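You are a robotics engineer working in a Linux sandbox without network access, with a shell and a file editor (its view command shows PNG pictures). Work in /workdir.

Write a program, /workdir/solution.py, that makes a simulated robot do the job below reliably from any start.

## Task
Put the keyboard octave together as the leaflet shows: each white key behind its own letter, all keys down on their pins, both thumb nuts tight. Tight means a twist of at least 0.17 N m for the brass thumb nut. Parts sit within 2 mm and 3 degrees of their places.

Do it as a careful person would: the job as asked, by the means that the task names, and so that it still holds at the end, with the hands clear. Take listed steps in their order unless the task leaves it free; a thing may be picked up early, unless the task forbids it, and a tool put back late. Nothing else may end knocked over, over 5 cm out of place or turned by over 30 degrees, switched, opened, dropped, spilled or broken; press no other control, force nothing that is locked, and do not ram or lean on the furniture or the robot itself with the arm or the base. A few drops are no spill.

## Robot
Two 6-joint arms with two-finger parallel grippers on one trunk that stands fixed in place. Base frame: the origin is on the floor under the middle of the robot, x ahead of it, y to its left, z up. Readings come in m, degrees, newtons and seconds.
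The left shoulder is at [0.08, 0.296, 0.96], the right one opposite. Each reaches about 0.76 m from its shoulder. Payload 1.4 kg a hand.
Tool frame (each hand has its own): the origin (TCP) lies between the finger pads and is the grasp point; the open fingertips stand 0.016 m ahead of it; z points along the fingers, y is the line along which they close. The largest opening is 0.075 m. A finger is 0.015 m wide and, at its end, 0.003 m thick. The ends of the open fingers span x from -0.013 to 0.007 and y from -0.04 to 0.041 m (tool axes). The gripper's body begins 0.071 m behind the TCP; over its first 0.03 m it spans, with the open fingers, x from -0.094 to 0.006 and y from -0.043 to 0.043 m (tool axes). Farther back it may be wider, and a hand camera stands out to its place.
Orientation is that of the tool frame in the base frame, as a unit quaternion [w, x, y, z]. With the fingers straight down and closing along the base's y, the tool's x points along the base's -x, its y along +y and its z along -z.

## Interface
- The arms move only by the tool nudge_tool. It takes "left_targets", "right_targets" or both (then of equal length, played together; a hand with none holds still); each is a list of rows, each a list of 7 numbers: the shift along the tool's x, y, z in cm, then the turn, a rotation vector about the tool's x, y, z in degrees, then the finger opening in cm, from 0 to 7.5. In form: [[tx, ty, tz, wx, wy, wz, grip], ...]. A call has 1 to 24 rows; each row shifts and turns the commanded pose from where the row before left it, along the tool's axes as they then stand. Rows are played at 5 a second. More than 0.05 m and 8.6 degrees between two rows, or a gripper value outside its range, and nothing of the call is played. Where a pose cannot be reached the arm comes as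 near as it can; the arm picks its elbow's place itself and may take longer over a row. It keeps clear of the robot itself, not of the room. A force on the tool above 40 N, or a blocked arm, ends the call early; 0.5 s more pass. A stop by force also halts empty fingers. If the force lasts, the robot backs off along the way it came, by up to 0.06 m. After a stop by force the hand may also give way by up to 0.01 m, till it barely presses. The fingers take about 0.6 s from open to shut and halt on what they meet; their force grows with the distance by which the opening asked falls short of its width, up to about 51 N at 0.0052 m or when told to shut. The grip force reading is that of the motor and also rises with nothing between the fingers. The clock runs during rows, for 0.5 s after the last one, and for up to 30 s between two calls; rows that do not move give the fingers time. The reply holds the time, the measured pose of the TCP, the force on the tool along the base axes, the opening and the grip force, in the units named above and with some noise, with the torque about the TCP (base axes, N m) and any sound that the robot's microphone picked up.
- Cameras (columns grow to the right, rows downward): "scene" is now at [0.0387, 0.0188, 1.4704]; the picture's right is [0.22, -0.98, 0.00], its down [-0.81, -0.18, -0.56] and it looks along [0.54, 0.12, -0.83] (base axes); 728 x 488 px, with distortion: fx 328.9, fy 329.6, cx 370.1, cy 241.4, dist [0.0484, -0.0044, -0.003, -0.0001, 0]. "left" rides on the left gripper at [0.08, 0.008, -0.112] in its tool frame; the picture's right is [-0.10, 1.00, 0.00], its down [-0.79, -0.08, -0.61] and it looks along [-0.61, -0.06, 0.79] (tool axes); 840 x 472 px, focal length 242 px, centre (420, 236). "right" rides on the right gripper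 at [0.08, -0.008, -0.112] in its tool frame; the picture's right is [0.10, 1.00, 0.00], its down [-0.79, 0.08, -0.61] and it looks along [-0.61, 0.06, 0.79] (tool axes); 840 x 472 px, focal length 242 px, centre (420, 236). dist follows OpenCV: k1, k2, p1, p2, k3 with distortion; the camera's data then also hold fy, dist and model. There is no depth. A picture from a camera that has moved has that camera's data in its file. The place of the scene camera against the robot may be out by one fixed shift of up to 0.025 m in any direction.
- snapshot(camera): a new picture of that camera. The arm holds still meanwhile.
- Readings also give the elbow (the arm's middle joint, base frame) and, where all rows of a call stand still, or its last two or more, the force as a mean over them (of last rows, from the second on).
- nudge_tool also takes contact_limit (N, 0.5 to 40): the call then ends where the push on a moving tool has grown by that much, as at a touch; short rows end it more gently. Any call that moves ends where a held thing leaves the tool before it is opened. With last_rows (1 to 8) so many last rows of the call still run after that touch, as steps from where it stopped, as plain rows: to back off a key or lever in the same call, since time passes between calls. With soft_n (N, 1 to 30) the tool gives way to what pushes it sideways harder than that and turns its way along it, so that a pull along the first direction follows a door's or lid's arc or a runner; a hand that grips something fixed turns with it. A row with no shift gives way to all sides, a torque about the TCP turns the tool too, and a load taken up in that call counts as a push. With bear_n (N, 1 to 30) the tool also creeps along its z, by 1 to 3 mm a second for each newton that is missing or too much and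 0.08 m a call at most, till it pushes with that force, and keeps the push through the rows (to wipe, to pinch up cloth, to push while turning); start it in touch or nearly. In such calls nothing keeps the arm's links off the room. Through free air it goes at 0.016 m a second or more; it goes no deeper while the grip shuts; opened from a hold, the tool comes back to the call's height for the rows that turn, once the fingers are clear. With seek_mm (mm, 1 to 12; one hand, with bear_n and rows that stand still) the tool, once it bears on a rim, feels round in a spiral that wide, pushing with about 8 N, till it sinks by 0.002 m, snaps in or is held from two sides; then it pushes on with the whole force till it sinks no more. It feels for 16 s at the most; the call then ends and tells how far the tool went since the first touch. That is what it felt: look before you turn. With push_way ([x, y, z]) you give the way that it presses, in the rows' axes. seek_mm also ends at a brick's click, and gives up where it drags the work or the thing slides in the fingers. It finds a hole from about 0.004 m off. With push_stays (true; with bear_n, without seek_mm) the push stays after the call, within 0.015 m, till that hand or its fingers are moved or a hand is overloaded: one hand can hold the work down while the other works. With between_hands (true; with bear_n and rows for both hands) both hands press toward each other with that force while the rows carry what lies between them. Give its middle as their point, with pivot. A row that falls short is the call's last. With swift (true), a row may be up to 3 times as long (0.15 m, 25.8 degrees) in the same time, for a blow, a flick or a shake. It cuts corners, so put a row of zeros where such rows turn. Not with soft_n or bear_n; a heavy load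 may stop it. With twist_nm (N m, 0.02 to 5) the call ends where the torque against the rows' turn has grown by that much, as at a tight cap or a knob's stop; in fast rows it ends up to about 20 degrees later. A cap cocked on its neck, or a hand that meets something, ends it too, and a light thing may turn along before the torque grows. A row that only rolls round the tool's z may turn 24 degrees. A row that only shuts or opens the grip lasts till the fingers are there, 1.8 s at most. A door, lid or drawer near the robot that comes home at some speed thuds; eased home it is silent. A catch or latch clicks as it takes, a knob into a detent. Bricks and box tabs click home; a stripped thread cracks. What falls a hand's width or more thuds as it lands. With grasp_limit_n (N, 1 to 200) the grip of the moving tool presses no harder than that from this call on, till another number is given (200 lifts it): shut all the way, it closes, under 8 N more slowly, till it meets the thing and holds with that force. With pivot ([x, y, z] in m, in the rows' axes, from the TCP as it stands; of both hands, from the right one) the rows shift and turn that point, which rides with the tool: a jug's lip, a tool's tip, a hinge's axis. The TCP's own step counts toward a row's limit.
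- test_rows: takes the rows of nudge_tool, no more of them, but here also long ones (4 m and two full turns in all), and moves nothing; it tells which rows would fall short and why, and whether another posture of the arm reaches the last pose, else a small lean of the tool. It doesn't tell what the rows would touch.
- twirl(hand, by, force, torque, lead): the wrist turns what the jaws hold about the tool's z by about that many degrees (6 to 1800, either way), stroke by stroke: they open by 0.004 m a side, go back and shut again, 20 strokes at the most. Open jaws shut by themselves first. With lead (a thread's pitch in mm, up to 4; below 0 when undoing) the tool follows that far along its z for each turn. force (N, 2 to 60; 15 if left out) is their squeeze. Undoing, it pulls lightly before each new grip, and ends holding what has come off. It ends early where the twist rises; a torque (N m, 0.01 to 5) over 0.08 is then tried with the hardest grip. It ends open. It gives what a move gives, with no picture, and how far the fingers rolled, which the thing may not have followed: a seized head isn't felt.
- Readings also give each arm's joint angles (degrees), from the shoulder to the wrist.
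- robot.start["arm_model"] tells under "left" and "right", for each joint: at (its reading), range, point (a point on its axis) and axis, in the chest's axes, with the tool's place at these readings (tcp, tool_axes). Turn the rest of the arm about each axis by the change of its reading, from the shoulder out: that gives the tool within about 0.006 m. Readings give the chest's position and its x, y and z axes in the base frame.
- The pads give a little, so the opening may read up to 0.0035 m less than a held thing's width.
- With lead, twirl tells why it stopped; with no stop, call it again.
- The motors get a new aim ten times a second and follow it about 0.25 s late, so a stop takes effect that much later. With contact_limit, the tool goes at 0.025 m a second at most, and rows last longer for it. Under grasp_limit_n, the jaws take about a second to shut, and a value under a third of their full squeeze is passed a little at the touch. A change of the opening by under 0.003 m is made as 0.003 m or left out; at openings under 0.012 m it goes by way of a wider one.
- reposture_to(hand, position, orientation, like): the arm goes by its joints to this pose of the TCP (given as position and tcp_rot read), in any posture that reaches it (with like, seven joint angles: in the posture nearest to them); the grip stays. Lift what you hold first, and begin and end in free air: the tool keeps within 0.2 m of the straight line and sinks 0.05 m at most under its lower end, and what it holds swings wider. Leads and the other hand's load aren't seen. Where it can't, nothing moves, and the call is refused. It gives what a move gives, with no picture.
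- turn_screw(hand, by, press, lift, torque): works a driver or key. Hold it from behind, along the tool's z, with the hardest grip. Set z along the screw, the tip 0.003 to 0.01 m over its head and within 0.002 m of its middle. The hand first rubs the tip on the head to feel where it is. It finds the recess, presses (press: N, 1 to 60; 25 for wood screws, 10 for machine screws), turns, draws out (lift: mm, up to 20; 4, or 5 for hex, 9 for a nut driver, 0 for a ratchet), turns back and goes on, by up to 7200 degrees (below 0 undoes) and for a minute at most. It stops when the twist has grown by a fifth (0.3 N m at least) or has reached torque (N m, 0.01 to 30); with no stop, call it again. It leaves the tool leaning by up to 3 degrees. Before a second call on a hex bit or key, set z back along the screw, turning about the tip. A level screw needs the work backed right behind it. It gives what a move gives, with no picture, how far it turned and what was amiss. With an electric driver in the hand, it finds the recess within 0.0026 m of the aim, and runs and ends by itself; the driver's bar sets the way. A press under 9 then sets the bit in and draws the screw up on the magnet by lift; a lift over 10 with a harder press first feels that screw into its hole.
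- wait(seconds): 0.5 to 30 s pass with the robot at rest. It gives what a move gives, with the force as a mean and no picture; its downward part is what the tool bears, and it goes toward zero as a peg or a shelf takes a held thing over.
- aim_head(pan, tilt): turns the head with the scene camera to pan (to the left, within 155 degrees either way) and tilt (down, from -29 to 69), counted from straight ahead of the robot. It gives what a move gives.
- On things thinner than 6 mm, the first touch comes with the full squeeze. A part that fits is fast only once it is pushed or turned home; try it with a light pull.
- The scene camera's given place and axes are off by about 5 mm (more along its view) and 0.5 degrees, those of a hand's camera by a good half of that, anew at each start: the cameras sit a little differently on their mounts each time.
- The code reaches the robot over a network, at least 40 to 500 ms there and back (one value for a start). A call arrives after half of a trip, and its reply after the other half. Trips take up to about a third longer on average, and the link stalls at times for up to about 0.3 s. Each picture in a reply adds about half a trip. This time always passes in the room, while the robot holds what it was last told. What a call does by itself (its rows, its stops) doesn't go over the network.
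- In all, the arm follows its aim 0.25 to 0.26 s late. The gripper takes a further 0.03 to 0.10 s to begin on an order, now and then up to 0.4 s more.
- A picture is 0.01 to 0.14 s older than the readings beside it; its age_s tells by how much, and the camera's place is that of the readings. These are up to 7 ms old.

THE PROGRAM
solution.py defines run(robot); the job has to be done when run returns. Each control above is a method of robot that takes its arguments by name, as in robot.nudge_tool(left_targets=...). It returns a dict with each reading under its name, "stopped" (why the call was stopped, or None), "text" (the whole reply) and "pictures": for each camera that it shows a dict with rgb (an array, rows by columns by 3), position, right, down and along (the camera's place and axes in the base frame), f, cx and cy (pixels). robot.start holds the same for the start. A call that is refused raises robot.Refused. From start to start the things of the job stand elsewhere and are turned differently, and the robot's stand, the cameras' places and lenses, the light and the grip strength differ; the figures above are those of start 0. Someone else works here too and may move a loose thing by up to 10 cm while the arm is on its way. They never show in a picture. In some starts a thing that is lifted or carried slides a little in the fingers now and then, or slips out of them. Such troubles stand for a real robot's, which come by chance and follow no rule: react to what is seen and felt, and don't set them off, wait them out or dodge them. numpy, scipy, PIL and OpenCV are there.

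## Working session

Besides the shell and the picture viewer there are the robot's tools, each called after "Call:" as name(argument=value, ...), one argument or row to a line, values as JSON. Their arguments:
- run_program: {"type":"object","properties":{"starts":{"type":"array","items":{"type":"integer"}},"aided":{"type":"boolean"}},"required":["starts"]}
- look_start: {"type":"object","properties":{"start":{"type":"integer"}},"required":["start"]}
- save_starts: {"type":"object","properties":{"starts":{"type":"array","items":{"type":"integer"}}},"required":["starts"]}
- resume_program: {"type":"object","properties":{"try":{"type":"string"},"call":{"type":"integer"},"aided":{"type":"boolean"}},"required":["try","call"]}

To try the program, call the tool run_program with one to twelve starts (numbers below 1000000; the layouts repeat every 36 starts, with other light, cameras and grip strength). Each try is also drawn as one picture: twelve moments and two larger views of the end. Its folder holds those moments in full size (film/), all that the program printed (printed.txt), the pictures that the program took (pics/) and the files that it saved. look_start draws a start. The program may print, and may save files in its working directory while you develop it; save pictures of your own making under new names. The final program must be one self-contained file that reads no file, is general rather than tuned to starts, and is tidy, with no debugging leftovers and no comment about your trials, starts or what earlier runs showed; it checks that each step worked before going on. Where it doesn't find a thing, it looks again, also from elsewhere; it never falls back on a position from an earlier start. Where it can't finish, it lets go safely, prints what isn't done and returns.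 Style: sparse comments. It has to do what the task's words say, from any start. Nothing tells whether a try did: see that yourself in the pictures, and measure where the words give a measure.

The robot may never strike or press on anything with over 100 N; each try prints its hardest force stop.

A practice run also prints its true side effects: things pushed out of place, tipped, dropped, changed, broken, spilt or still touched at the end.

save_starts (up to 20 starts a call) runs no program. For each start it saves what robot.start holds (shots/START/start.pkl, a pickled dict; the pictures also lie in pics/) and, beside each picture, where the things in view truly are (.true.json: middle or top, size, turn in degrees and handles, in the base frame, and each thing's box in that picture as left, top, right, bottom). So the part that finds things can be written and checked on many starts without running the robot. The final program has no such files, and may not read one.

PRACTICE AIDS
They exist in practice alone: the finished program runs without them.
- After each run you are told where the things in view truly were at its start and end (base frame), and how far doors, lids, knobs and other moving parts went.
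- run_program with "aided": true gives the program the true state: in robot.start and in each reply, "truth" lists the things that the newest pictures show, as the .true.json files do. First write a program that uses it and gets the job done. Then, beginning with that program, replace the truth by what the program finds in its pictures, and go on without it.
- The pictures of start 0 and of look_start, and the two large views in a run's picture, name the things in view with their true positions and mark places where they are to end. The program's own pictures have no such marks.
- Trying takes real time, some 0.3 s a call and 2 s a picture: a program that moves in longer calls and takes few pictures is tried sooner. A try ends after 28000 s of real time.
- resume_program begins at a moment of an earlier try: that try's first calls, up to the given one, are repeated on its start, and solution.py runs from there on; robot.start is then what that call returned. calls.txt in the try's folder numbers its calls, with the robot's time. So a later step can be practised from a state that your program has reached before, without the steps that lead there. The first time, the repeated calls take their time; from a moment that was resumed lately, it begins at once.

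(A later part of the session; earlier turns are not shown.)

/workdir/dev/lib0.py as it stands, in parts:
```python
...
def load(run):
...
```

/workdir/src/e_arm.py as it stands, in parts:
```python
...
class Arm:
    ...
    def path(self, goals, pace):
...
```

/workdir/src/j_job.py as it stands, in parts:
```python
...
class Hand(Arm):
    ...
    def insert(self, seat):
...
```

```bash
cd /workdir; cat src/h_map.py; cat dev/lib0.py; cat runs/025_start0/trace.txt | tail -50
```

```text
# ---------------------------------------------------------------- searching the whole table

WHITE = (0.92, -0.35, -0.23)
TINTS = {"black": (-0.29, -0.28, -0.26), "cheek": (0.01, 0.10, 0.03), "rail": (0.32, -0.08, 0.09),
         "nut": (0.17, -0.12, 0.45), "frame": (-0.18, 0.42, -0.34)}
TINT_NOISE = np.array([0.16, 0.04, 0.05])
HUES = dict(zip(LETTERS, (-4, 32, 75, 148, 200, 250, 290)))
PLAY = np.r_[0.3, 0.25, 0.15, np.radians([0.3, 0.1, 0.2])]
ON_TABLE = np.r_[6, 6, 0.01, 1e-4, 1e-4, np.radians(6)]


def stencil(kind):
    """A filter that adds up a thing's own colour and takes off the same colour round it, with its height."""
    solids, height = SHAPES[kind].corners, np.vstack(SHAPES[kind].corners)[:, 2].max() * 0.7
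    if kind == "frame":
        solids, height = solids[1:4], FELT
    elif kind == "leaflet":
        solids, height = [plane(0, 24, -212, 212, 0, 4)], 0
    elif kind in LETTERS:
        solids = [np.minimum(corners, (-8, 99, 99)) for corners in solids]
    middle = middle_of(kind) * (kind != "leaflet")
    half = int(np.linalg.norm((np.vstack(solids) - middle)[:, :2], axis=1).max() / Relief.CELL) + 8
    inside = np.zeros((2 * half + 1,) * 2, np.uint8)
    for corners in solids:
        cells = (corners - middle)[:, 1::-1] / Relief.CELL + half
        cv2.fillConvexPoly(inside, cv2.convexHull(np.round(cells * 16).astype(np.int32)), 1, shift=4)
    gap = cv2.distanceTransform(1 - inside, cv2.DIST_L2, 3)
    outside = (gap > 1.5) & (gap < 5.5)
    if kind == "leaflet":
        outside[half + 12:] = False
    return (inside / inside.sum() - outside / outside.sum()).astype(np.float32), middle, height


class Chart:
    """A picture laid flat on the table."""
    GRID = np.dstack([np.moveaxis(np.indices(Relief.SIZE), 0, -1) * Relief.CELL + Relief.CORNER, np.full(Relief.SIZE, TABLE)])

    def __init__(self, view, screens=()):
        self.view, self.screens = view, list(screens)
        self.tints = view.tints(plane(300, 700, -400, 400, TABLE, 10), screens).astype(np.float32)
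        coarse = self.GRID[::3, ::3]
        shown = view.shows(coarse.reshape(-1, 3), screens).reshape(coarse.shape[:2])
        self.shown = np.repeat(np.repeat(shown, 3, 0), 3, 1)

    def flat(self, height=0.0):
        uv = self.view.pixels(self.GRID + height * UP).astype(np.float32)
        return cv2.remap(self.tints, uv, None, cv2.INTER_LINEAR) * self.shown[..., None]

    def candidates(self, kind, count, odds):
        """The places where the colours suit a thing of this kind best, as (value, pose)."""
        kernel, middle, height = stencil(kind)
        tints, own = self.flat(height) / TINT_NOISE, TINTS.get(kind, WHITE) / TINT_NOISE
        share = tints @ own / (own @ own)
        aside = np.linalg.norm(tints - share[..., None] * own, axis=2) / (2 + 0.3 * np.linalg.norm(own))
        likeness = (np.clip(share, 0, 1) * np.exp(-0.5 * aside ** 2)).astype(np.float32)
        yaws = {"nut": [0], "frame": range(-48, 49, 3), "leaflet": range(-24, 25, 2)}.get(
            kind, range(0, 360 // len(alike(kind)), 5))
        best, turns, half = np.zeros(Relief.SIZE, np.float32), np.zeros(Relief.SIZE), len(kernel) // 2
        for yaw in yaws:
            turned = cv2.warpAffine(kernel, cv2.getRotationMatrix2D((half, half), yaw, 1), kernel.shape)
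            value = cv2.filter2D(likeness, -1, turned) * odds
            turns[value > best], best = yaw, np.maximum(best, value)
        out = []
        while len(out) < count and best.max() > 0.12:
            cell = np.unravel_index(best.argmax(), best.shape)
            out.append((best[cell], pose(self.GRID[cell]) @ turn(z=turns[cell]) @ shift(*-middle)))
            near = np.vstack(SHAPES[kind].corners) * [1, 0.3, 1]
            best[widen(Relief.patch(apply(out[-1][1], near)), 12)] = 0
        return out

    def detect(self, kinds, count, odds, known):
        """Up to count things that have one of these shapes and stand clear of the known ones, the surest first."""
        found, out = [], []
        options = [(value, kind, place) for kind in kinds for value, place in self.candidates(kind, count + 3, odds)]
        for value, kind, place in sorted(options, key=lambda option: -option[0]):
            if len(kinds) == 1 or not any(overlap(Part(kind, place), other) for other in found):
                for part in [Part(kind, place)] + [Part(kind, place @ reversal(kind))] * (kind == "black"):
                    part.sigma = ON_TABLE
                    find(self.view, part, known, self.screens, [(6, 1), (3, 1), (0, 0), (0, 0), (0, 0), (3, 1.5)], 1)
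                    part.merit, part.sigma = value * part.score ** 2 * min(1.0, part.seen / 8), None
                    found.append(part)
        for part in sorted(found, key=lambda item: -item.merit):
            if len(out) < count and part.merit > 0.08 and not any(overlap(part, other) for other in out + known):
                out.append(part)
        return out

    def front_edge(self, frame):
        """Where the table ends before the frame, along the frame's x."""
        xs = np.arange(-110.0, -420.0, -1.0)
        points = apply(frame.world, [[(x, y, 0) for y in range(-330, 331, 6)] for x in xs])
        colours = np.log(np.maximum(self.view.colours(self.view.pixels(points)), 0) + 6)
        steps = np.percentile(np.linalg.norm(colours[6:] - colours[:-6], axis=2), 35, axis=1)
        first = np.argmax(steps > 0.16)
        return xs[3 + first + steps[first:first + 5].argmax()]

    def clutter(self, explained):
        """Where something else than the bare table shows."""
        tints = cv2.GaussianBlur(self.flat(), (0, 0), 1.5)
        odd = (np.linalg.norm(tints[..., 1:], axis=2) > 0.25) | (tints[..., 0] > 0.45)
        return widen(cv2.morphologyEx((odd & ~explained).astype(np.uint8), cv2.MORPH_OPEN, np.ones((4, 4))), 12)


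def footprint(thing, margin=0):
    return widen(Relief.patch(apply(thing.world, np.vstack(thing.shape.corners))), margin)


def overlap(a, b):
    """Whether much of a lies on b's ground."""
    if b.kind == "leaflet" or np.linalg.norm(a.middle - b.middle) > 260:
        return False
    return Relief.sample(footprint(b), a.world[None], body_points(a.kind) * [1, 0.5, 1])[0].mean() > 0.4


def reversal(kind):
    return shift(*2 * middle_of(kind)) @ turn(z=180)


def hue_misses(view, key, letters):
    """By how many degrees the hue of a white key's dot differs from the hue of each letter."""
    y = head_y(LETTERS.index(key.kind))
    spots = (plane(-4, 4, -4, 4, 16, 2) + (DOT_X, y, 0), plane(-92, -82, -4, 4, 16, 2) + (0, y, 0))
    dot, white = (np.log(np.maximum(view.colours(view.pixels(apply(key.world, s))).mean(0), 0) + 6) for s in spots)
    red, green, blue = dot - white
    return np.abs(wrap(np.degrees(np.arctan2(green - blue, red - green)) - np.array([HUES[k] for k in letters])))


def name_keys(view, keys, letters):
    """Gives the white keys those of these letters that suit their dots best."""
    misses = np.array([hue_misses(view, key, letters) for key in keys]).reshape(-1, len(letters))
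    pairs = zip(*linear_sum_assignment(np.minimum(misses, 70) ** 2))
    return [Part(letters[j], keys[i].local) for i, j in pairs if misses[i, j] < 60]


class Bench:
    """What is known of the things on the table."""

    def __init__(self):
        self.frame = self.leaflet = self.table = self.ground = self.clutter = None
        self.todo, self.loose, self.doubts, self.head_fix = seats(), [], [], EYE
        self.fitted = []

    def things(self, without=None):
        return [thing for thing in self.loose + [self.frame, self.leaflet] if thing not in (without, None)]

    def relief(self, without=None, extra=()):
        return Relief(self.things(without) + list(extra), self.clutter)

    def missing(self):
        kinds = [kind for _, kind, _ in self.todo]
        for part in self.loose:
            kinds.remove(part.kind)
        return kinds

    def mount(self):
        """Counts the next part of the leaflet as fitted."""
        _, kind, seat = self.todo.pop(0)
        self.frame.shape.join(SHAPES[kind], seat)
        self.fitted.append((kind, seat))

    def bodies(self):
        """The bare frame and the fitted parts, each free within its play."""
        return [Node(self.frame.world, SHAPES["frame"])] + [
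            Node(self.frame.world @ seat, SHAPES[kind], sigma=PLAY) for kind, seat in self.fitted]

    def find_frame(self, chart):
        if not self.fitted:
            found = chart.detect(["frame"], 1, 1.0, [])
            if found:
                self.frame, self.frame.shape = found[0], frame_shape()
            return bool(found)
        last, self.frame.sigma = self.frame.local, ON_TABLE
        for reach, step, angle in ((4, 2, 0), (108, 4, 30)):
            self.frame.local = last
            find(chart.view, self.frame, [], chart.screens, [(reach, step)] * 2 + [(0, 0)] * 3 + [(angle, 3)])
            if self.frame.score > 0.6:
                break
        else:
            self.frame.local = last
        self.frame.sigma = None
        return self.frame.score > 0.6

    def level(self, view, things):
        """Finds the height and the lean of the scene camera from things of known size."""
        given = inv(self.head_fix) @ view.camera.world
        head = Node(pose(given[:3, 3]), sigma=np.r_[0.01, 0.01, 20, np.radians([0.5, 0.5, 0.001])])
        head.local = self.head_fix @ head.prior
        view.camera = Node(inv(head.prior) @ given, parent=head)
        for thing in things:
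            thing.prior, thing.sigma = thing.local, ON_TABLE * [5, 5, 1, 1, 1, 1]
        fit([(view, things, [])], (3, 2, 2, 1.5))
        for thing in things:
            thing.sigma = None
        self.head_fix, view.camera = head.local @ inv(head.prior), Node(view.camera.world)

    def find_table(self, chart):
        """The table as far as its front edge and the leaflet show it."""
        local = apply(inv(self.frame.world), Chart.GRID)
        self.table = local[..., 0] > chart.front_edge(self.frame)
        for value, place in chart.candidates("leaflet", 1, (local[..., 0] > 90) & (np.abs(local[..., 1]) < 400)):
            if value > 0.3:
                self.leaflet = Part("leaflet", place)
                self.table &= chart.view.clear(Chart.GRID.reshape(-1, 3), [self.leaflet]).reshape(Relief.SIZE)

    def find_parts(self, chart):
        """Adds what the chart shows of the missing parts."""
        away = np.linalg.norm(Chart.GRID - self.frame.world[:3, 3], axis=2)
        odds = np.exp(-(away / 700) ** 4) * self.table * ~footprint(self.frame)
        for place in self.doubts:
            odds *= np.where(np.linalg.norm(Chart.GRID - place, axis=2) < 20, 0.5, 1)
        missing = self.missing()
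        letters = [kind for kind in missing if kind in LETTERS]
        if letters:
            self.loose += name_keys(chart.view, chart.detect("CDE", len(letters), odds, self.things()), letters)
        for kind in ("black", "rail", "cheek", "nut"):
            if kind in missing:
                self.loose += chart.detect([kind], missing.count(kind), odds, self.things())

    def find_ground(self, chart):
        """Where other things stand, and where a part may be set down."""
        corners = np.vstack([apply(t.world, np.vstack(t.shape.corners)) for t in self.things(self.leaflet)])
        explained = widen(Relief.patch(corners), 24)
        ground = Relief.patch(np.vstack([corners, corners - 150 * self.frame.world[:3, 0]]))
        self.ground = ground & ~widen(~self.table, 4)
        self.clutter = (chart.clutter(explained | widen(~self.table, 10)) & ~self.ground) * 60.0
import numpy as np, time, pickle, os
from scipy.spatial.transform import Rotation as Rot
def q2R(q): return Rot.from_quat([q[1],q[2],q[3],q[0]]).as_matrix()
def R2q(R):
    q=Rot.from_matrix(R).as_quat(); return [q[3],q[0],q[1],q[2]]
def rv(v): return Rot.from_rotvec(v).as_matrix()
def logR(R): return Rot.from_matrix(R).as_rotvec()
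def Rz(a): return rv([0,0,np.radians(a)])
def Ry(a): return rv([0,np.radians(a),0])
def Rx(a): return rv([np.radians(a),0,0])
DOWN=np.diag([-1.,1,-1])
def ori(yaw,tilt): return Rz(yaw)@Ry(-tilt)@DOWN
J=[0,1,3,4,5,6]
class Kin:
    def __init__(s,m,chest):
        s.at=np.array(m['at'])[J]; s.rng=np.array(m['range'])[J]
        s.pt=np.array(m['point'])[J]+chest; s.ax=np.array(m['axis'],float)[J]; s.ax/=np.linalg.norm(s.ax,axis=1)[:,None]
        s.tcp=np.array(m['tcp'])+chest
        u,_,vt=np.linalg.svd(np.array(m['tool_axes']).T); s.R=u@vt
    def fk(s,q,jac=False):
        R=np.eye(3);t=np.zeros(3);A=[];P=[]
        for i in range(6):
            A.append(R@s.ax[i]);P.append(R@s.pt[i]+t)
            r=rv(s.ax[i]*np.radians(q[i]-s.at[i])); t=t+R@(s.pt[i]-r@s.pt[i]); R=R@r
        p=R@s.tcp+t
        if jac:
            A=np.array(A);P=np.array(P)
            return p,R@s.R,np.vstack([np.cross(A,p-P).T,A.T])
        return p,R@s.R
    def ik(s,p,R,q0=None):
        q=np.array(s.at if q0 is None else q0,float)
        for i in range(60):
            pp,RR,Jm=s.fk(q,True)
            e=np.r_[p-pp,0.2*logR(R@RR.T)]; Jm[3:]*=0.2
            if np.linalg.norm(e)<1e-5: break
            d=np.linalg.solve(Jm.T@Jm+1e-5*np.eye(6),Jm.T@e); d*=min(1,0.4/np.abs(d).max())
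            q=np.clip(q+np.degrees(d),s.rng[:,0],s.rng[:,1])
        return q,np.linalg.norm(e)
class Arm:
    def __init__(s,robot,h):
        s.r=robot;s.h=h;st=robot.start
        s.kin=Kin(st['arm_model'][h],np.array(st['chest position'])) if 'arm_model' in st else None
        s.read(st); s.cp=s.p.copy(); s.cR=s.R.copy(); s.g=s.open*100
    def read(s,r):
        h=s.h; s.last=r
        s.p=np.array(r[h+'_position']); s.R=q2R(r[h+'_tcp_rot']); s.open=r[h+'_opening']; s.f=np.array(r[h+'_force']); s.q=np.array(r[h+'_joint angles'])[J]
    def rows(s,p,R,g=None,step=0.03,astep=7,n=None):
        if g is not None: s.g=g
        g=min(7.5,s.g)
        w=logR(s.cR.T@R); d=p-s.cp
        if n is None: n=int(max(1,np.ceil(np.linalg.norm(d)/step),np.ceil(np.degrees(np.linalg.norm(w))/astep)))
        out=[]
        for i in range(n):
            out.append([*(100*s.cR.T@d/n),*np.degrees(w/n),g]); s.cR=s.cR@rv(w/n)
        s.cp=np.array(p,float); s.cR=R.copy()
        return [[float(x) for x in r] for r in out]
    def go(s,p,R,g=None,step=0.03,still=0,n=None,**kw):
        rows=s.rows(np.array(p,float),R,g,step,n=n)+[[0,0,0,0,0,0,float(min(7.5,s.g))]]*still
        for i in range(0,len(rows),24):
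            t=time.time()
            r=s.r.nudge_tool(**{s.h+'_targets':rows[i:i+24]},**kw); s.read(r); s.dt=time.time()-t
            if r['stopped']: print('STOP',r['stopped']); break
        return r
    def rep(s,tag=''):
        print(tag,s.h,'t',s.last['t'],'cmd',s.cp.round(4),'err mm',((s.p-s.cp)*1000).round(1),'deg',np.degrees(logR(s.R@s.cR.T)).round(2),'F',s.f,'q',s.q,'open',s.open,'pics',list(s.last.get('pictures',{})),'dt %.1f'%s.dt)
class Log:
    def __init__(s,robot):
        s.robot=robot; s.start=robot.start; s.Refused=robot.Refused; s.f=open('log.pkl','wb'); s.tag=''; s.put('start',{},robot.start)
    def put(s,name,kw,r):
        d={k:v for k,v in r.items() if k!='pictures'}
        d['pictures']={c:{k:v for k,v in p.items() if k!='rgb'} for c,p in r.get('pictures',{}).items()}
        pickle.dump((name,kw,d,s.tag),s.f); s.f.flush()
    def __getattr__(s,name):
        fn=getattr(s.robot,name)
        def call(**kw):
            r=fn(**kw); s.put(name,kw,r); return r
        return call
def load(run):
    import glob,cv2
    d=glob.glob('/workdir/runs/%03d_*'%run)[0] if isinstance(run,int) else run
    f=open(d+'/log.pkl','rb'); out=[]
    while True:
        try: out.append(pickle.load(f))
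        except Exception: break
    files={c:sorted(glob.glob(d+'/pics/*_%s.png'%c),key=lambda x:int(os.path.basename(x).split('_')[0])) for c in('left','right','scene')}
    for e in out:
        for c,p in e[2]['pictures'].items():
            p['file']=files[c].pop(0) if files[c] else None
    return out
 868 1403   turned lag 0.52 [ 4.1 -0.3  0.7] [-0.02  0.06  0.08] 7.2
 872 1412    sight=  fr 0.90
 872 1412   inspect= [ 0.    0.14 -0.29 -0.04 -0.32 -0.  ] 1.00
 876 1418   z 1.79 open 23.2 real 43 [-0.04 -0.05  0.  ]
 878 1426   turned lag 0.75 [ 5.  -0.1  1.4] [0.01 0.03 0.07] 10.8
 882 1434    sight=  fr 0.89
 882 1434   inspect= [ 0.02  0.22  0.05 -0.1  -0.07 -0.  ] 1.00
 886 1440   z 1.54 open 23.6 real 43 [-0.01 -0.1   0.01]
 888 1447   turned lag 0.54 [-2.4  0.2 -0.7] [-0.08  0.    0.12] 7.5
 892 1456    sight=  fr 0.90
 892 1456   inspect= [-0.04  0.05 -0.43 -0.08 -0.29 -0.  ] 1.00
 896 1462   z 0.81 open 22.8 real 43 [-0.02  0.02  0.  ]
 898 1469   turned lag 0.78 [ 0.9 -0.3  1.8] [0.03 0.12 0.02] 11.7
 902 1478    sight=  fr 0.91
 902 1478   inspect= [-0.02  0.14 -0.16  0.02 -0.2   0.  ] 1.00
 906 1483   z 0.35 open 23.2 real 53 [ 0.   -0.01  0.  ]
 908 1491   turned lag 0.83 [-3.  -0.1  1.7] [-0.02  0.02  0.07] 13.0
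 912 1499    sight=  fr 0.90
 912 1499   inspect= [ 0.01  0.05 -0.5   0.09 -0.11  0.  ] 1.00
 916 1505   z -0.45 open 22.8 real 46 [-0.08 -0.04  0.03]
 918 1512   STOPPED stopped in row 7 (left hand): the held thing left the tool; the commanded pose is now the measured one
 919 1512  carry RAISED Stopped('the left arm stopped (stopped in row 7 (left hand): the held thing left the tool; the commanded pose is now the measured one)')
 919 1512  Traceback (most recent call last):
  File "<string>", line 82, in guarded
  File "solution.py", line 35, in work
    try: job.fit_next(); job.fit_next()
                         ~~~~~~~~~~~~^^
  File "/workdir/src/j_job.py", line 462, in fit_next
    return self.carry(*min(legs, key=lambda item: item[1][0]), seat)
           ~~~~~~~~~~^^^^^^^^^^^^^^^^^^^^^^^^^^^^^^^^^^^^^^^^^^^^^^^
  File "<string>", line 37, in g
  File "/workdir/src/j_job.py", line 442, in carry
    hand.screw(seat)
    ~~~~~~~~~~^^^^^^
  File "solution.py", line 15, in screw
    h.stroke(seat@sh(z=z),sp[1:]); say('turned lag %.2f'%(yaw()-sp[-1]),h.force,h.moment,h.reply[h.name+'_grip_force'])
    ~~~~~~~~^^^^^^^^^^^^^^^^^^^^^
  File "/workdir/src/j_job.py", line 352, in stroke
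    self.move(*[seat @ turn(z=a) @ self.grasp.pose for a in turns], pace=36, learn=False, **options)
    ~~~~~~~~~^^^^^^^^^^^^^^^^^^^^^^^^^^^^^^^^^^^^^^^^^^^^^^^^^^^^^^^^^^^^^^^^^^^^^^^^^^^^^^^^^^^^^^^
  File "/workdir/src/e_arm.py", line 141, in move
    self.follow(self.path(goals, pace), **options)
    ~~~~~~~~~~~^^^^^^^^^^^^^^^^^^^^^^^^^^^^^^^^^^^
  File "/workdir/src/e_arm.py", line 123, in follow
    self.play(aims + aims[-1:] + [self.lead(last)], **options)
    ~~~~~~~~~^^^^^^^^^^^^^^^^^^^^^^^^^^^^^^^^^^^^^^^^^^^^^^^^^
  File "/workdir/src/e_arm.py", line 101, in play
    raise Stopped(f"the {self.name} arm stopped ({reply['stopped'] or 'out of reach'})")
sol.Stopped: the left arm stopped (stopped in row 7 (left hand): the held thing left the tool; the commanded pose is now the measured one)
```

```bash
cd /workdir; cat src/b_shapes.py; cat src/f_see.py; tail -12 runs/025_start0/calls.txt | cut -c1-400
```

```text
# ---------------------------------------------------------------- the parts
# x runs to the back of the keyboard and y to its left. A part's origin lies under its rear hole.

LETTERS = "CDEFGAB"
PITCH = 23.6
BOARD, FELT = 20.9, 24.9
PIN_X, PIN_TOP, GUIDE_TOP = 58.85, 48.3, 34.5
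DOT_X = -106.15
STUD_X, STUD_Y, STUD_TOP, SHANK_TOP = 75.2, 97.8, 68.2, 55.2
DOWEL_X, DOWEL_TOP = -45.4, 38.0
WHITE_Y = [75.74, 47.2, 18.66, 4.94, -22.07, -48.73, -75.74]
BLACK_Y = [62.07, 32.33, -8.73, -35.4, -62.07]
TAILS = [12.73, 15.1, 12.73, 12.73, 12.06, 12.06, 12.73]
CHEEK_TOP = BOARD + 21.4
RAIL_TOP = CHEEK_TOP + 12.0


def head_y(i):
    return (3 - i) * PITCH - WHITE_Y[i]


def frame_shape():
    s = Shape()
    s.box(-90.2, 90.2, -114, 114, 4, BOARD)
    for x0, x1 in ((-57.25, -35.7), (-6.95, 10.5), (49.5, 80.9)):
        s.box(x0, x1, -82.1, 82.1, BOARD, FELT)
    for i in range(7):
        s.ring(-78.5, (3 - i) * PITCH, BOARD, 7.5, 20)
    for y in WHITE_Y + BLACK_Y:
        s.rod(PIN_X, y, FELT + 2, PIN_TOP - 2.5, 1.2)
    for side in (1, -1):
        s.rod(DOWEL_X, side * STUD_Y, BOARD + 1, DOWEL_TOP - 3, 3.0, 8)
        s.rod(STUD_X, side * STUD_Y, BOARD + 1, STUD_TOP - 3.5, 3.0, 8)
    return s


def white_shape(i):
    s, t, y = Shape(), TAILS[i] / 2, head_y(i)
    s.block(-78.7, 26.25, -t, t, 0, 16)
    s.block(-124.5, -78.15, y - 11.27, y + 11.27, 0, 16)
    outline = [(26.25, -t), (26.25, t), (-78.15, t), (-78.15, y + 11.27), (-124.5, y + 11.27), (-124.5, y - 11.27),
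               (-78.15, y - 11.27), (-78.15, -t)]
    s.outline([(x, v) for x, v in outline if x != -78.15 or abs(y + np.sign(v) * (11.27 - t)) > 1], 0, 16)
    s.line((-8.2, -t, 16), (-8.2, t, 16))
    s.ring(0, 0, 16, 2.05, 8)
    s.ring(DOT_X, y, 16, 7.86, 20)
    return s


def black_shape():
    s = Shape()
    s.box(-76.5, 26.25, -6.25, 6.25, 0, 16.05)
    s.drop((s.points[:, 0] < -76) & (s.points[:, 2] > 16))
    foot, top = ([(a, -5.17, z), (b, -5.17, z), (b, 5.17, z), (a, 5.17, z)] for a, b, z in ((-75.8, -3, 16), (-71.55, -7.5, 27.8)))
    s.solid(foot + top)
    s.loop(top)
    for a, b in zip(foot, top):
        s.line(a, b)
    return s


def cheek_shape():
    s = Shape()
    s.box(-135.55, 15.1, -13.38, 13.38, 0, CHEEK_TOP - BOARD)
    for x in (0, DOWEL_X - STUD_X):
        s.ring(x, 0, CHEEK_TOP - BOARD, 3.5, 24)
    return s


def rail_shape():
    """Its origin lies under its middle, and x runs along it."""
    s = Shape()
    s.box(-111.1, 111.1, -8.88, 8.88, 0, 12)
    for x in (STUD_Y, -STUD_Y):
        s.ring(x, 0, 12, 3.67, 24)
    return s


def nut_shape():
    """Only the knurled disc shows. It stands on a narrow hub."""
    s = Shape(2.0)
    s.rod(0, 0, 4, 14, 11.75, 24)
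    s.ring(0, 0, 14, 11.9, 36)
    s.ring(0, 0, 4, 11.9, 36)
    s.ring(0, 0, 14, 2.95, 12)
    return s


def finger_shape(side):
    """In the tool's axes, with the pad at y = 0."""
    s = Shape(2.0)
    at = lambda x, y, z: (x, side * y, z)
    s.line(at(6.2, 3.03, 15.2), at(6.3, 7.7, -11.45))
    s.line(at(6.3, 7.7, -11.45), at(6.61, 20.16, -41.94))
    s.line(at(-7.73, -0.38, 13.02), at(-45.0, 1.9, -29.15))
    s.line(at(5.08, 0.32, 17.15), at(-7.73, -0.38, 13.02))
    s.line(at(5.08, 1.92, 17.15), at(5.08, 0.12, 17.15))
    return s


def hand_shape(opening):
    s = Shape()
    for side in (1, -1):
        at = lambda x, y, z: (x, side * (opening / 2 + y), z)
        waist = [at(6.3, 1, -11.5), at(6.3, 7.7, -11.5), at(-29.5, 1, -11.5), at(-29.5, 7.7, -11.5)]
        s.solid(waist + [at(6, 0, 17), at(6, 2.7, 17), at(-7.7, -0.3, 13), at(-7.7, 3.2, 13)])
        s.solid(waist + [at(7, 2, -62), at(7, 23, -48), at(7, 24, -62), at(-74, 3, -62), at(-74, 24, -62)])
    s.block(-94, 12, -43 - opening / 4, 43 + opening / 4, -101, -57)
    s.block(-80, -8, -34, 34, -200, -101)
    return s


def leaflet_shape():
    s = Shape(6.0)
    card = [(0, -212, 0), (0, 212, 0), (151, 212, 261), (151, -212, 261)]
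    s.loop(card)
    s.solid(card + [(230, -212, 0), (230, 212, 0)])
    return s


SHAPES = {"black": black_shape(), "cheek": cheek_shape(), "rail": rail_shape(), "nut": nut_shape(),
          "frame": frame_shape(), "leaflet": leaflet_shape(), **{k: white_shape(i) for i, k in enumerate(LETTERS)}}
LIKENESS = {"cheek": [EYE, shift(DOWEL_X - STUD_X) @ turn(z=180)], "rail": [EYE, turn(z=180)],
            "nut": [turn(z=a) for a in range(0, 360, 20)]}


# ---------------------------------------------------------------- finding things with the hand cameras

def plane(x0, x1, y0, y1, z, step):
    x, y = np.meshgrid(np.arange(x0, x1 + 0.01, step), np.arange(y0, y1 + 0.01, step))
    return np.c_[x.ravel(), y.ravel(), np.full(x.size, z)]


def feltness(tints):
    return np.clip((tints[..., 1] - tints[..., 2] - 0.25) / 0.3, 0, 1)


FELT_SPOTS = np.vstack([plane(x, x, -75, 75, FELT, 15) for x in (-52, -41, -2, 6, 55, 65, 76)])
BARE_SPOTS = np.vstack([plane(x, x, -90, 90, BOARD, 15) for x in (-64, -28, -16, 20, 40, 90)]
                       + [plane(-50, 80, y, y, BOARD, 10) for y in (-90, 90)])


def find_hand(view, tool, frame, screens, sigma):
    """Places the tool's node by the bare frame, from a guess that may be out by several sigma (mm, degrees)."""
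    random, centre = np.random.default_rng(0), pose(tool.world[:3, 3])
    felt = feltness(view.tints(apply(frame.world, plane(-200, 100, -350, 350, 0, 15)), screens))
    spots = [apply(frame.world, s) for s in (FELT_SPOTS, BARE_SPOTS)]
    spots = [s[view.shows(s, screens)] for s in spots]
    edges, scale = Edges(view, [frame], screens), np.repeat(sigma, 3) * [1, 1, 0.6, 1, 1, 1]
    steps = random.normal(size=(6000, 6))
    for blur, jump in ((6, 0.5), (4, 0.4), (3, 0.3), (2, 0.2), (1.5, 0.12), (1.2, 0.08), (1.0, 0)):
        moves, soft = moves_about(centre, steps * scale), cv2.GaussianBlur(felt, (0, 0), blur)
        inside, outside = (soft[view.landing(s, moves)[::-1]].mean(1) for s in spots)
        value = inside - outside - 0.004 * (steps ** 2).sum(1)
        if blur < 3:
            value += merits(slope_maps(view, blur), edges, moves)
        if jump:
            best = steps[np.argsort(-value)[:100]]
            steps = np.repeat(best, 20, 0) + random.multivariate_normal(
                np.zeros(6), 0.3 * np.cov(best.T) + np.eye(6) * (jump / 3) ** 2, 2000)
    found = []
    for i in peaks(steps, value, 0.3, 4):
        tool.local = inv(moves[i]) @ tool.prior
        fit([(view, [frame], screens)], (5, 3, 2, 1.5))
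        found.append((frame.score, tool.local))
    frame.score, tool.local = max(found, key=lambda item: item[0])


def find(view, body, others, screens, spans, tries=3):
    """Searches round the body's pose, as far as spans says along its axes, and fits it there."""
    start, world, screens = body.local, body.world, list(others) + list(screens)
    edges, random = Edges(view, [body], screens), np.random.default_rng(0)
    body.score = body.seen = 0.0
    if len(edges.uv) < 12:
        return
    centre = world @ shift(*np.vstack(body.shape.corners).mean(0) * [1, 1, 0])
    (reach, pitch), maps = np.array(spans, float).T, slope_maps(view, 1.2)

    def rate(steps):
        value = [merits(maps, edges, moves_about(centre, part)) for part in np.array_split(steps, len(steps) // 2000 + 1)]
        return np.concatenate(value) - 0.01 * ((steps / np.maximum(reach, 1e-6)) ** 2).sum(1)

    steps = grid(*spans)
    value = rate(steps)
    for jump in (0.4, 0.25, 0.12):
        best = steps[peaks(steps, value, 1.5 * jump * pitch + 1e-6, 40)]
        a, b, c = best[random.integers(len(best), size=(3, 700))]
        more = a + random.uniform(0, 0.5, (700, 1)) ** 2 * 2 * (b - c) + random.normal(size=(700, 6)) * pitch * jump
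        steps, value = np.vstack([steps, more]), np.r_[value, rate(more)]
    found = []
    for i in peaks(steps, value, 1.6 * pitch + 1e-6, tries):
        if value[i] < value.max() - 0.05:
            break
        body.local = body.prior = start @ inv(world) @ moves_about(centre, steps[i:i + 1])[0] @ world
        fit([(view, [body], screens)], (3, 2, 1.5))
        found.append((body.score + value[i], body.score, body.seen, body.local))
    _, body.score, body.seen, body.local = max(found, key=lambda item: item[0])


def fit_mount(arm, shots):
    """Finds how the camera sits on the hand from pictures of the fingers. Shots are (view, opening)."""
    tool = Node(shift(z=2 * TABLE))
    camera = Node(arm.mount, parent=tool, sigma=np.r_[2.0, 2.0, 3.0, np.radians([0.4] * 3)])
    scenes, cameras = [], [view.camera for view, _ in shots]
    for view, opening in shots:
        view.camera = camera
        scenes.append((view, [Node(shift(y=side * opening / 2), finger_shape(side), tool) for side in (1, -1)], []))
    steps = grid((5, 1), (5, 1), (8, 1), (0, 0), (0, 0), (0, 0))
    moves = moves_about(tool.world, steps)
    value = sum(merits(slope_maps(scene[0], 1.0), Edges(*scene), moves) for scene in scenes)
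    camera.local = shift(*-steps[value.argmax(), :3]) @ camera.local
    fit(scenes, (3, 2, 1.5))
    arm.mount = camera.local
    for (view, _), own in zip(shots, cameras):
        view.camera, own.local = own, arm.mount


def fit_arm(arm, sights):
    """Sets the arm's errors from joint readings and the tool nodes that go with them. It tells how many agree."""
    scale = np.r_[np.full(6, 3.0), 18, 18, 10, np.radians([0.5, 0.5, 0.7])]
    middle, arm.fix = shift(450, 0, 800), EYE
    weights = [np.linalg.inv(np.linalg.cholesky(4 * tool.cov + np.diag(spread(0.7, 0.2) ** 2))) for _, tool in sights]

    def misses(x):
        arm.offsets, arm.base = x[:6] * scale[:6], middle @ untwist(x[6:] * scale[6:]) @ inv(middle)
        return np.concatenate([w @ twist(inv(arm.model(q)) @ tool.local) for w, (q, tool) in zip(weights, sights)])

    x = np.zeros(12)
    for k in range(7):
        miss = misses(x)
        jac = np.stack([(misses(x + 0.01 * e) - miss) * 100 for e in np.eye(12)], 1)
        weight = np.repeat(1 / (1 + (miss.reshape(-1, 6) ** 2).sum(1) / 12 * (k > 1)), 6)
        x -= np.linalg.solve(jac.T @ (jac * weight[:, None]) + np.eye(12), jac.T @ (weight * miss) + x)
    return (np.abs(misses(x)).reshape(-1, 6).max(1) < 4).sum()
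908 1490.7 s nudge_tool
909 1492.1 s nudge_tool
910 1495.7 s nudge_tool
911 1499.2 s nudge_tool
912 1499.3 s snapshot
913 1500.8 s nudge_tool
914 1502.0 s nudge_tool
915 1503.2 s nudge_tool
916 1505.2 s nudge_tool
917 1509.0 s nudge_tool
918 1511.7 s nudge_tool
919 1512.5 s reposture_to
```

```bash
cd /workdir; cat > /tmp/v.py <<'E'
import sys; sys.path.insert(0,'dev')
from lib0 import *
L=load(25)
for i,e in list(enumerate(L))[-14:]:
    r=e[2]; print(742+i,e[0],len(e[1].get('left_targets',[])),r.get('left_force'),r.get('left_moment'),r.get('left_opening'),r.get('left_grip_force'),r.get('left_joint angles'))
print(L[-2][2]['text'])
print([round(e[2].get('left_opening',0)*1000,1) for e in L[-100:]])
E
python /tmp/v.py; ls runs/025_start0 | head -30; ls runs/025_start0 | tail; head -40 runs/025_start0/trace.txt | cut -c1-150
```

```text
906 nudge_tool 3 [-2.9, 0.5, 1.2] [0.0, -0.01, 0.0] 0.0232 13.2 [11.1, 60.0, 0.0, 49.6, 78.0, 105.4, 109.9]
907 nudge_tool 16 [3.7, -0.9, 0.1] [0.06, -0.07, 0.11] 0.0232 13.8 [8.6, 43.3, 0.0, 81.0, 35.9, 85.4, -6.6]
908 nudge_tool 15 [-3.0, -0.1, 1.7] [-0.02, 0.02, 0.07] 0.0232 13.0 [6.6, 54.9, 0.0, 59.4, 66.9, 67.7, -95.5]
909 nudge_tool 3 [0.2, -0.5, 0.4] [0.03, 0.1, 0.1] 0.0342 0.1 [6.7, 54.9, 0.0, 59.4, 66.5, 67.7, -95.9]
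910 nudge_tool 15 [-7.7, 2.1, 1.2] [-0.01, -0.02, -0.1] 0.0342 0.0 [10.0, 44.4, 0.0, 80.0, 35.6, 94.8, 19.2]
911 nudge_tool 15 [-1.9, 0.6, -0.5] [-0.02, -0.02, -0.05] 0.0342 0.0 [11.2, 58.8, 0.0, 53.0, 74.0, 106.3, 109.3]
912 snapshot 0 None None None None None
913 nudge_tool 3 [-8.9, 1.9, -0.3] [0.01, 0.01, -0.04] 0.0342 0.2 [11.1, 58.8, 0.0, 52.8, 74.9, 106.1, 109.3]
914 nudge_tool 3 [-10.3, 2.1, -0.6] [0.0, -0.05, -0.03] 0.0342 0.1 [11.1, 58.8, 0.0, 52.4, 74.9, 105.7, 110.0]
915 nudge_tool 3 [-9.4, 1.7, -1.6] [-0.04, -0.08, 0.06] 0.0342 0.1 [11.0, 59.6, 0.0, 50.9, 75.7, 105.4, 109.6]
916 nudge_tool 3 [-10.6, 2.1, 0.2] [-0.08, -0.04, 0.03] 0.0228 11.7 [11.1, 59.6, 0.0, 50.9, 76.6, 105.2, 109.5]
917 nudge_tool 16 [4.4, -1.4, -0.6] [0.06, -0.03, 0.18] 0.0228 12.2 [8.6, 43.9, 0.0, 81.1, 33.4, 85.3, -6.5]
918 nudge_tool 15 [1.8, 0.2, 0.3] [-0.05, 0.04, -0.03] 0.0 18.6 [7.8, 49.0, 0.0, 70.9, 47.8, 67.4, -60.7]
919 reposture_to 0 [-7.9, 0.4, -0.8] [0.0, -0.04, 0.02] 0.0 18.0 [7.8, 49.0, 0.0, 70.7, 47.8, 67.4, -60.7]
t: 1511.7
left_position: [0.5436, 0.2055, 0.8216]
left_tcp_rot: [0.18, 0.565, 0.795, -0.127]
left_force: [1.8, 0.2, 0.3]
left_moment: [-0.05, 0.04, -0.03]
left_opening: 0.0
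left_grip_force: 18.6
left_joint angles: [7.8, 49.0, 0.0, 70.9, 47.8, 67.4, -60.7]
left_elbow: [0.2771, 0.2699, 1.1331]
right_position: [0.1244, -0.5998, 1.0053]
right_tcp_rot: [0.083, 0.626, 0.773, -0.069]
right_force: [0.1, -0.4, -0.2]
right_moment: [-0.01, 0.0, -0.02]
right_opening: 0.0285
right_grip_force: 0.0
right_joint angles: [-77.8, 6.0, 0.0, 91.6, 70.0, 90.2, 0.2]
right_elbow: [0.0698, -0.3459, 1.2232]
left joints allow a turn about the tool's z of: [50.0, -180.0]
chest position: [0.0, 0.0002, 0.9599]
chest axes: [[1.0, 0.0, 0.0], [0.0, 1.0, 0.0], [0.0, 0.0, 1.0]]
head pan, tilt: [12.5, 56.1]
stopped in row 7 (left hand): the held thing left the tool; the commanded pose is now the measured one
[0, 33.8, 33.8, 23.2, 23.2, 23.2, 34.2, 34.2, 34.2, 0, 23.2, 23.2, 23.2, 33.8, 33.8, 33.8, 0, 33.8, 33.8, 33.8, 22.8, 22.8, 22.8, 33.8, 33.8, 33.8, 0, 33.8, 23.2, 23.2, 23.2, 34.2, 34.2, 34.2, 0, 34.2, 22.8, 22.8, 22.8, 33.8, 33.8, 33.8, 0, 33.8, 33.8, 33.8, 23.6, 23.6, 23.6, 34.6, 34.6, 34.6, 0, 34.6, 34.6, 34.6, 23.2, 22.8, 22.8, 33.8, 33.8, 33.8, 0, 33.8, 33.8, 33.8, 23.6, 23.6, 23.6, 34.6, 34.6, 34.6, 0, 34.6, 34.6, 34.6, 22.8, 22.8, 22.8, 33.8, 33.8, 33.8, 0, 33.8, 33.8, 33.8, 23.2, 23.2, 23.2, 34.2, 34.2, 34.2, 0, 34.2, 34.2, 34.2, 22.8, 22.8, 0.0, 0.0]
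calls.txt
d0748_locate.jpg
d0750_locate.jpg
d0759_pick.jpg
d0771_locate.jpg
d0773_locate.jpg
d0781_pick.jpg
d0784_sight.jpg
d0791_sight.jpg
d0799_sight.jpg
d0803_sight.jpg
d0807_sight.jpg
d0810_sight.jpg
d0813_sight.jpg
d0820_inspect.jpg
d0820_sight.jpg
d0829_inspect.jpg
d0829_sight.jpg
d0836_inspect.jpg
d0836_sight.jpg
d0846_inspect.jpg
d0846_sight.jpg
d0854_inspect.jpg
d0854_sight.jpg
d0862_inspect.jpg
d0862_sight.jpg
d0872_inspect.jpg
d0872_sight.jpg
d0882_inspect.jpg
d0882_sight.jpg
d0912_inspect.jpg
d0912_sight.jpg
film
film.png
log.pkl
pics
printed.txt
solution.py
trace.txt
views.pkl
 746 1177  survey= frame [460.11 131.9   -1.43] 0.89 nut(581,-171,0)0.34 nut(647,-208,0)0.17 missing []
 746 1177  carry nut(581,-171,0)0.34 right cost 5.0 tilt 20 at [-4.  0.  4.] -> [404. -40.  40.]
 748 1184    locate= 1.00/59 fix [-0.67  0.95  2.01] yaw 19.9
 750 1186    locate= 0.99/60 fix [-0.51  0.94  1.79] yaw 19.9
 759 1197   pick= open 22.4 score 1.00 in hand [ 0.5   0.11  0.45 -0.04  0.31  0.  ]
 759 1197   set_down right
 766 1209  carry= False real 29
 766 1209  carry nut(403,-41,39)0.00 left cost 0.5 tilt 20 at [-4.  0.  4.] -> None
 771 1224    locate= 0.99/59 fix [-1.43  3.4  -1.74] yaw -40.3
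 773 1226    locate= 1.00/59 fix [-0.95  4.38 -1.83] yaw -40.3
 781 1236   pick= open 22.4 score 1.00 in hand [-0.39 -0.01  0.19 -0.04 -0.22 -0.  ]
 781 1236   span 100 -100
 781 1236   thread nut
 784 1243    sight= [ 1.67 -0.5  26.18  0.06 -0.54  0.47] fr 0.89 held 1.00 [-0.63  0.37 -0.14]
 791 1251    sight= [-1.82 -0.56 16.6  -0.19  0.6  -0.27] fr 0.87 held 1.00 [-0.83  0.48 -0.  ]
 799 1258    sight= [ 1.   -1.63 18.26 -0.74 -0.2   0.19] fr 0.89 held 0.98 [-0.87  0.49  0.07]
 803 1262    sight= [-1.24 -0.39 16.7  -0.34  0.38  0.02] fr 0.87 held 1.00 [-0.99  0.61 -0.03]
 807 1267    sight= [-0.53 -1.18 15.92 -0.49  0.24 -0.21] fr 0.85 held 1.00 [-0.91  0.54 -0.01]
 810 1270    sight= [-0.41 -0.86 16.79 -0.51  0.18  0.06] fr 0.89 held 1.00 [-0.93  0.54  0.05]
 811 1272    dip= True [-0.34  0.47 11.25  0.05 -0.01 -0.05]
 811 1272    work_down 8.9
 813 1273     sight= [ 0.55  0.39  5.72 -0.1   0.06  0.01] fr 0.91 held 1.00 [-0.89  0.46 -0.01]
 813 1273    work_down= True
 816 1282   turned lag 0.50 [-3.7 -0.2  0.2] [0.05 0.12 0.06] 12.0
 820 1291    sight=  fr 0.88
 820 1291   inspect= [-0.12 -0.05  3.07  0.04 -0.27  0.  ] 1.00
 823 1295   z 5.07 open 23.2 real 39 [-0.04 -0.04  0.02]
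 825 1303   turned lag 0.53 [-3.7  0.1 -0.3] [0.02 0.07 0.11] 13.1
 829 1311    sight=  fr 0.92
 829 1311   inspect= [-0.    0.02  0.05 -0.03 -0.29 -0.  ] 1.00
 830 1314   z 4.82 open 23.2 real 37 [-0.04 -0.01 -0.07]
 832 1321   turned lag 0.48 [ 3.5 -0.4 -0.2] [0.05 0.09 0.03] 12.5
 836 1330    sight=  fr 0.88
 836 1330   inspect= [ 0.    0.2  -0.24  0.02 -0.23  0.  ] 1.00
 840 1335   z 4.28 open 22.8 real 41 [-0.04 -0.16  0.  ]
 842 1343   turned lag 0.42 [-2.8 -0.2 -1.2] [0.03 0.03 0.05] 13.4
 846 1351    sight=  fr 0.89
 846 1351   inspect= [-0.08  0.05 -0.45  0.04 -0.06  0.  ] 1.00
 848 1355   z 3.53 open 23.2 real 44 [-0.02 -0.02  0.03]
 850 1362   turned lag 0.56 [-3.1  0.3  0. ] [0.   0.   0.07] 12.6
```

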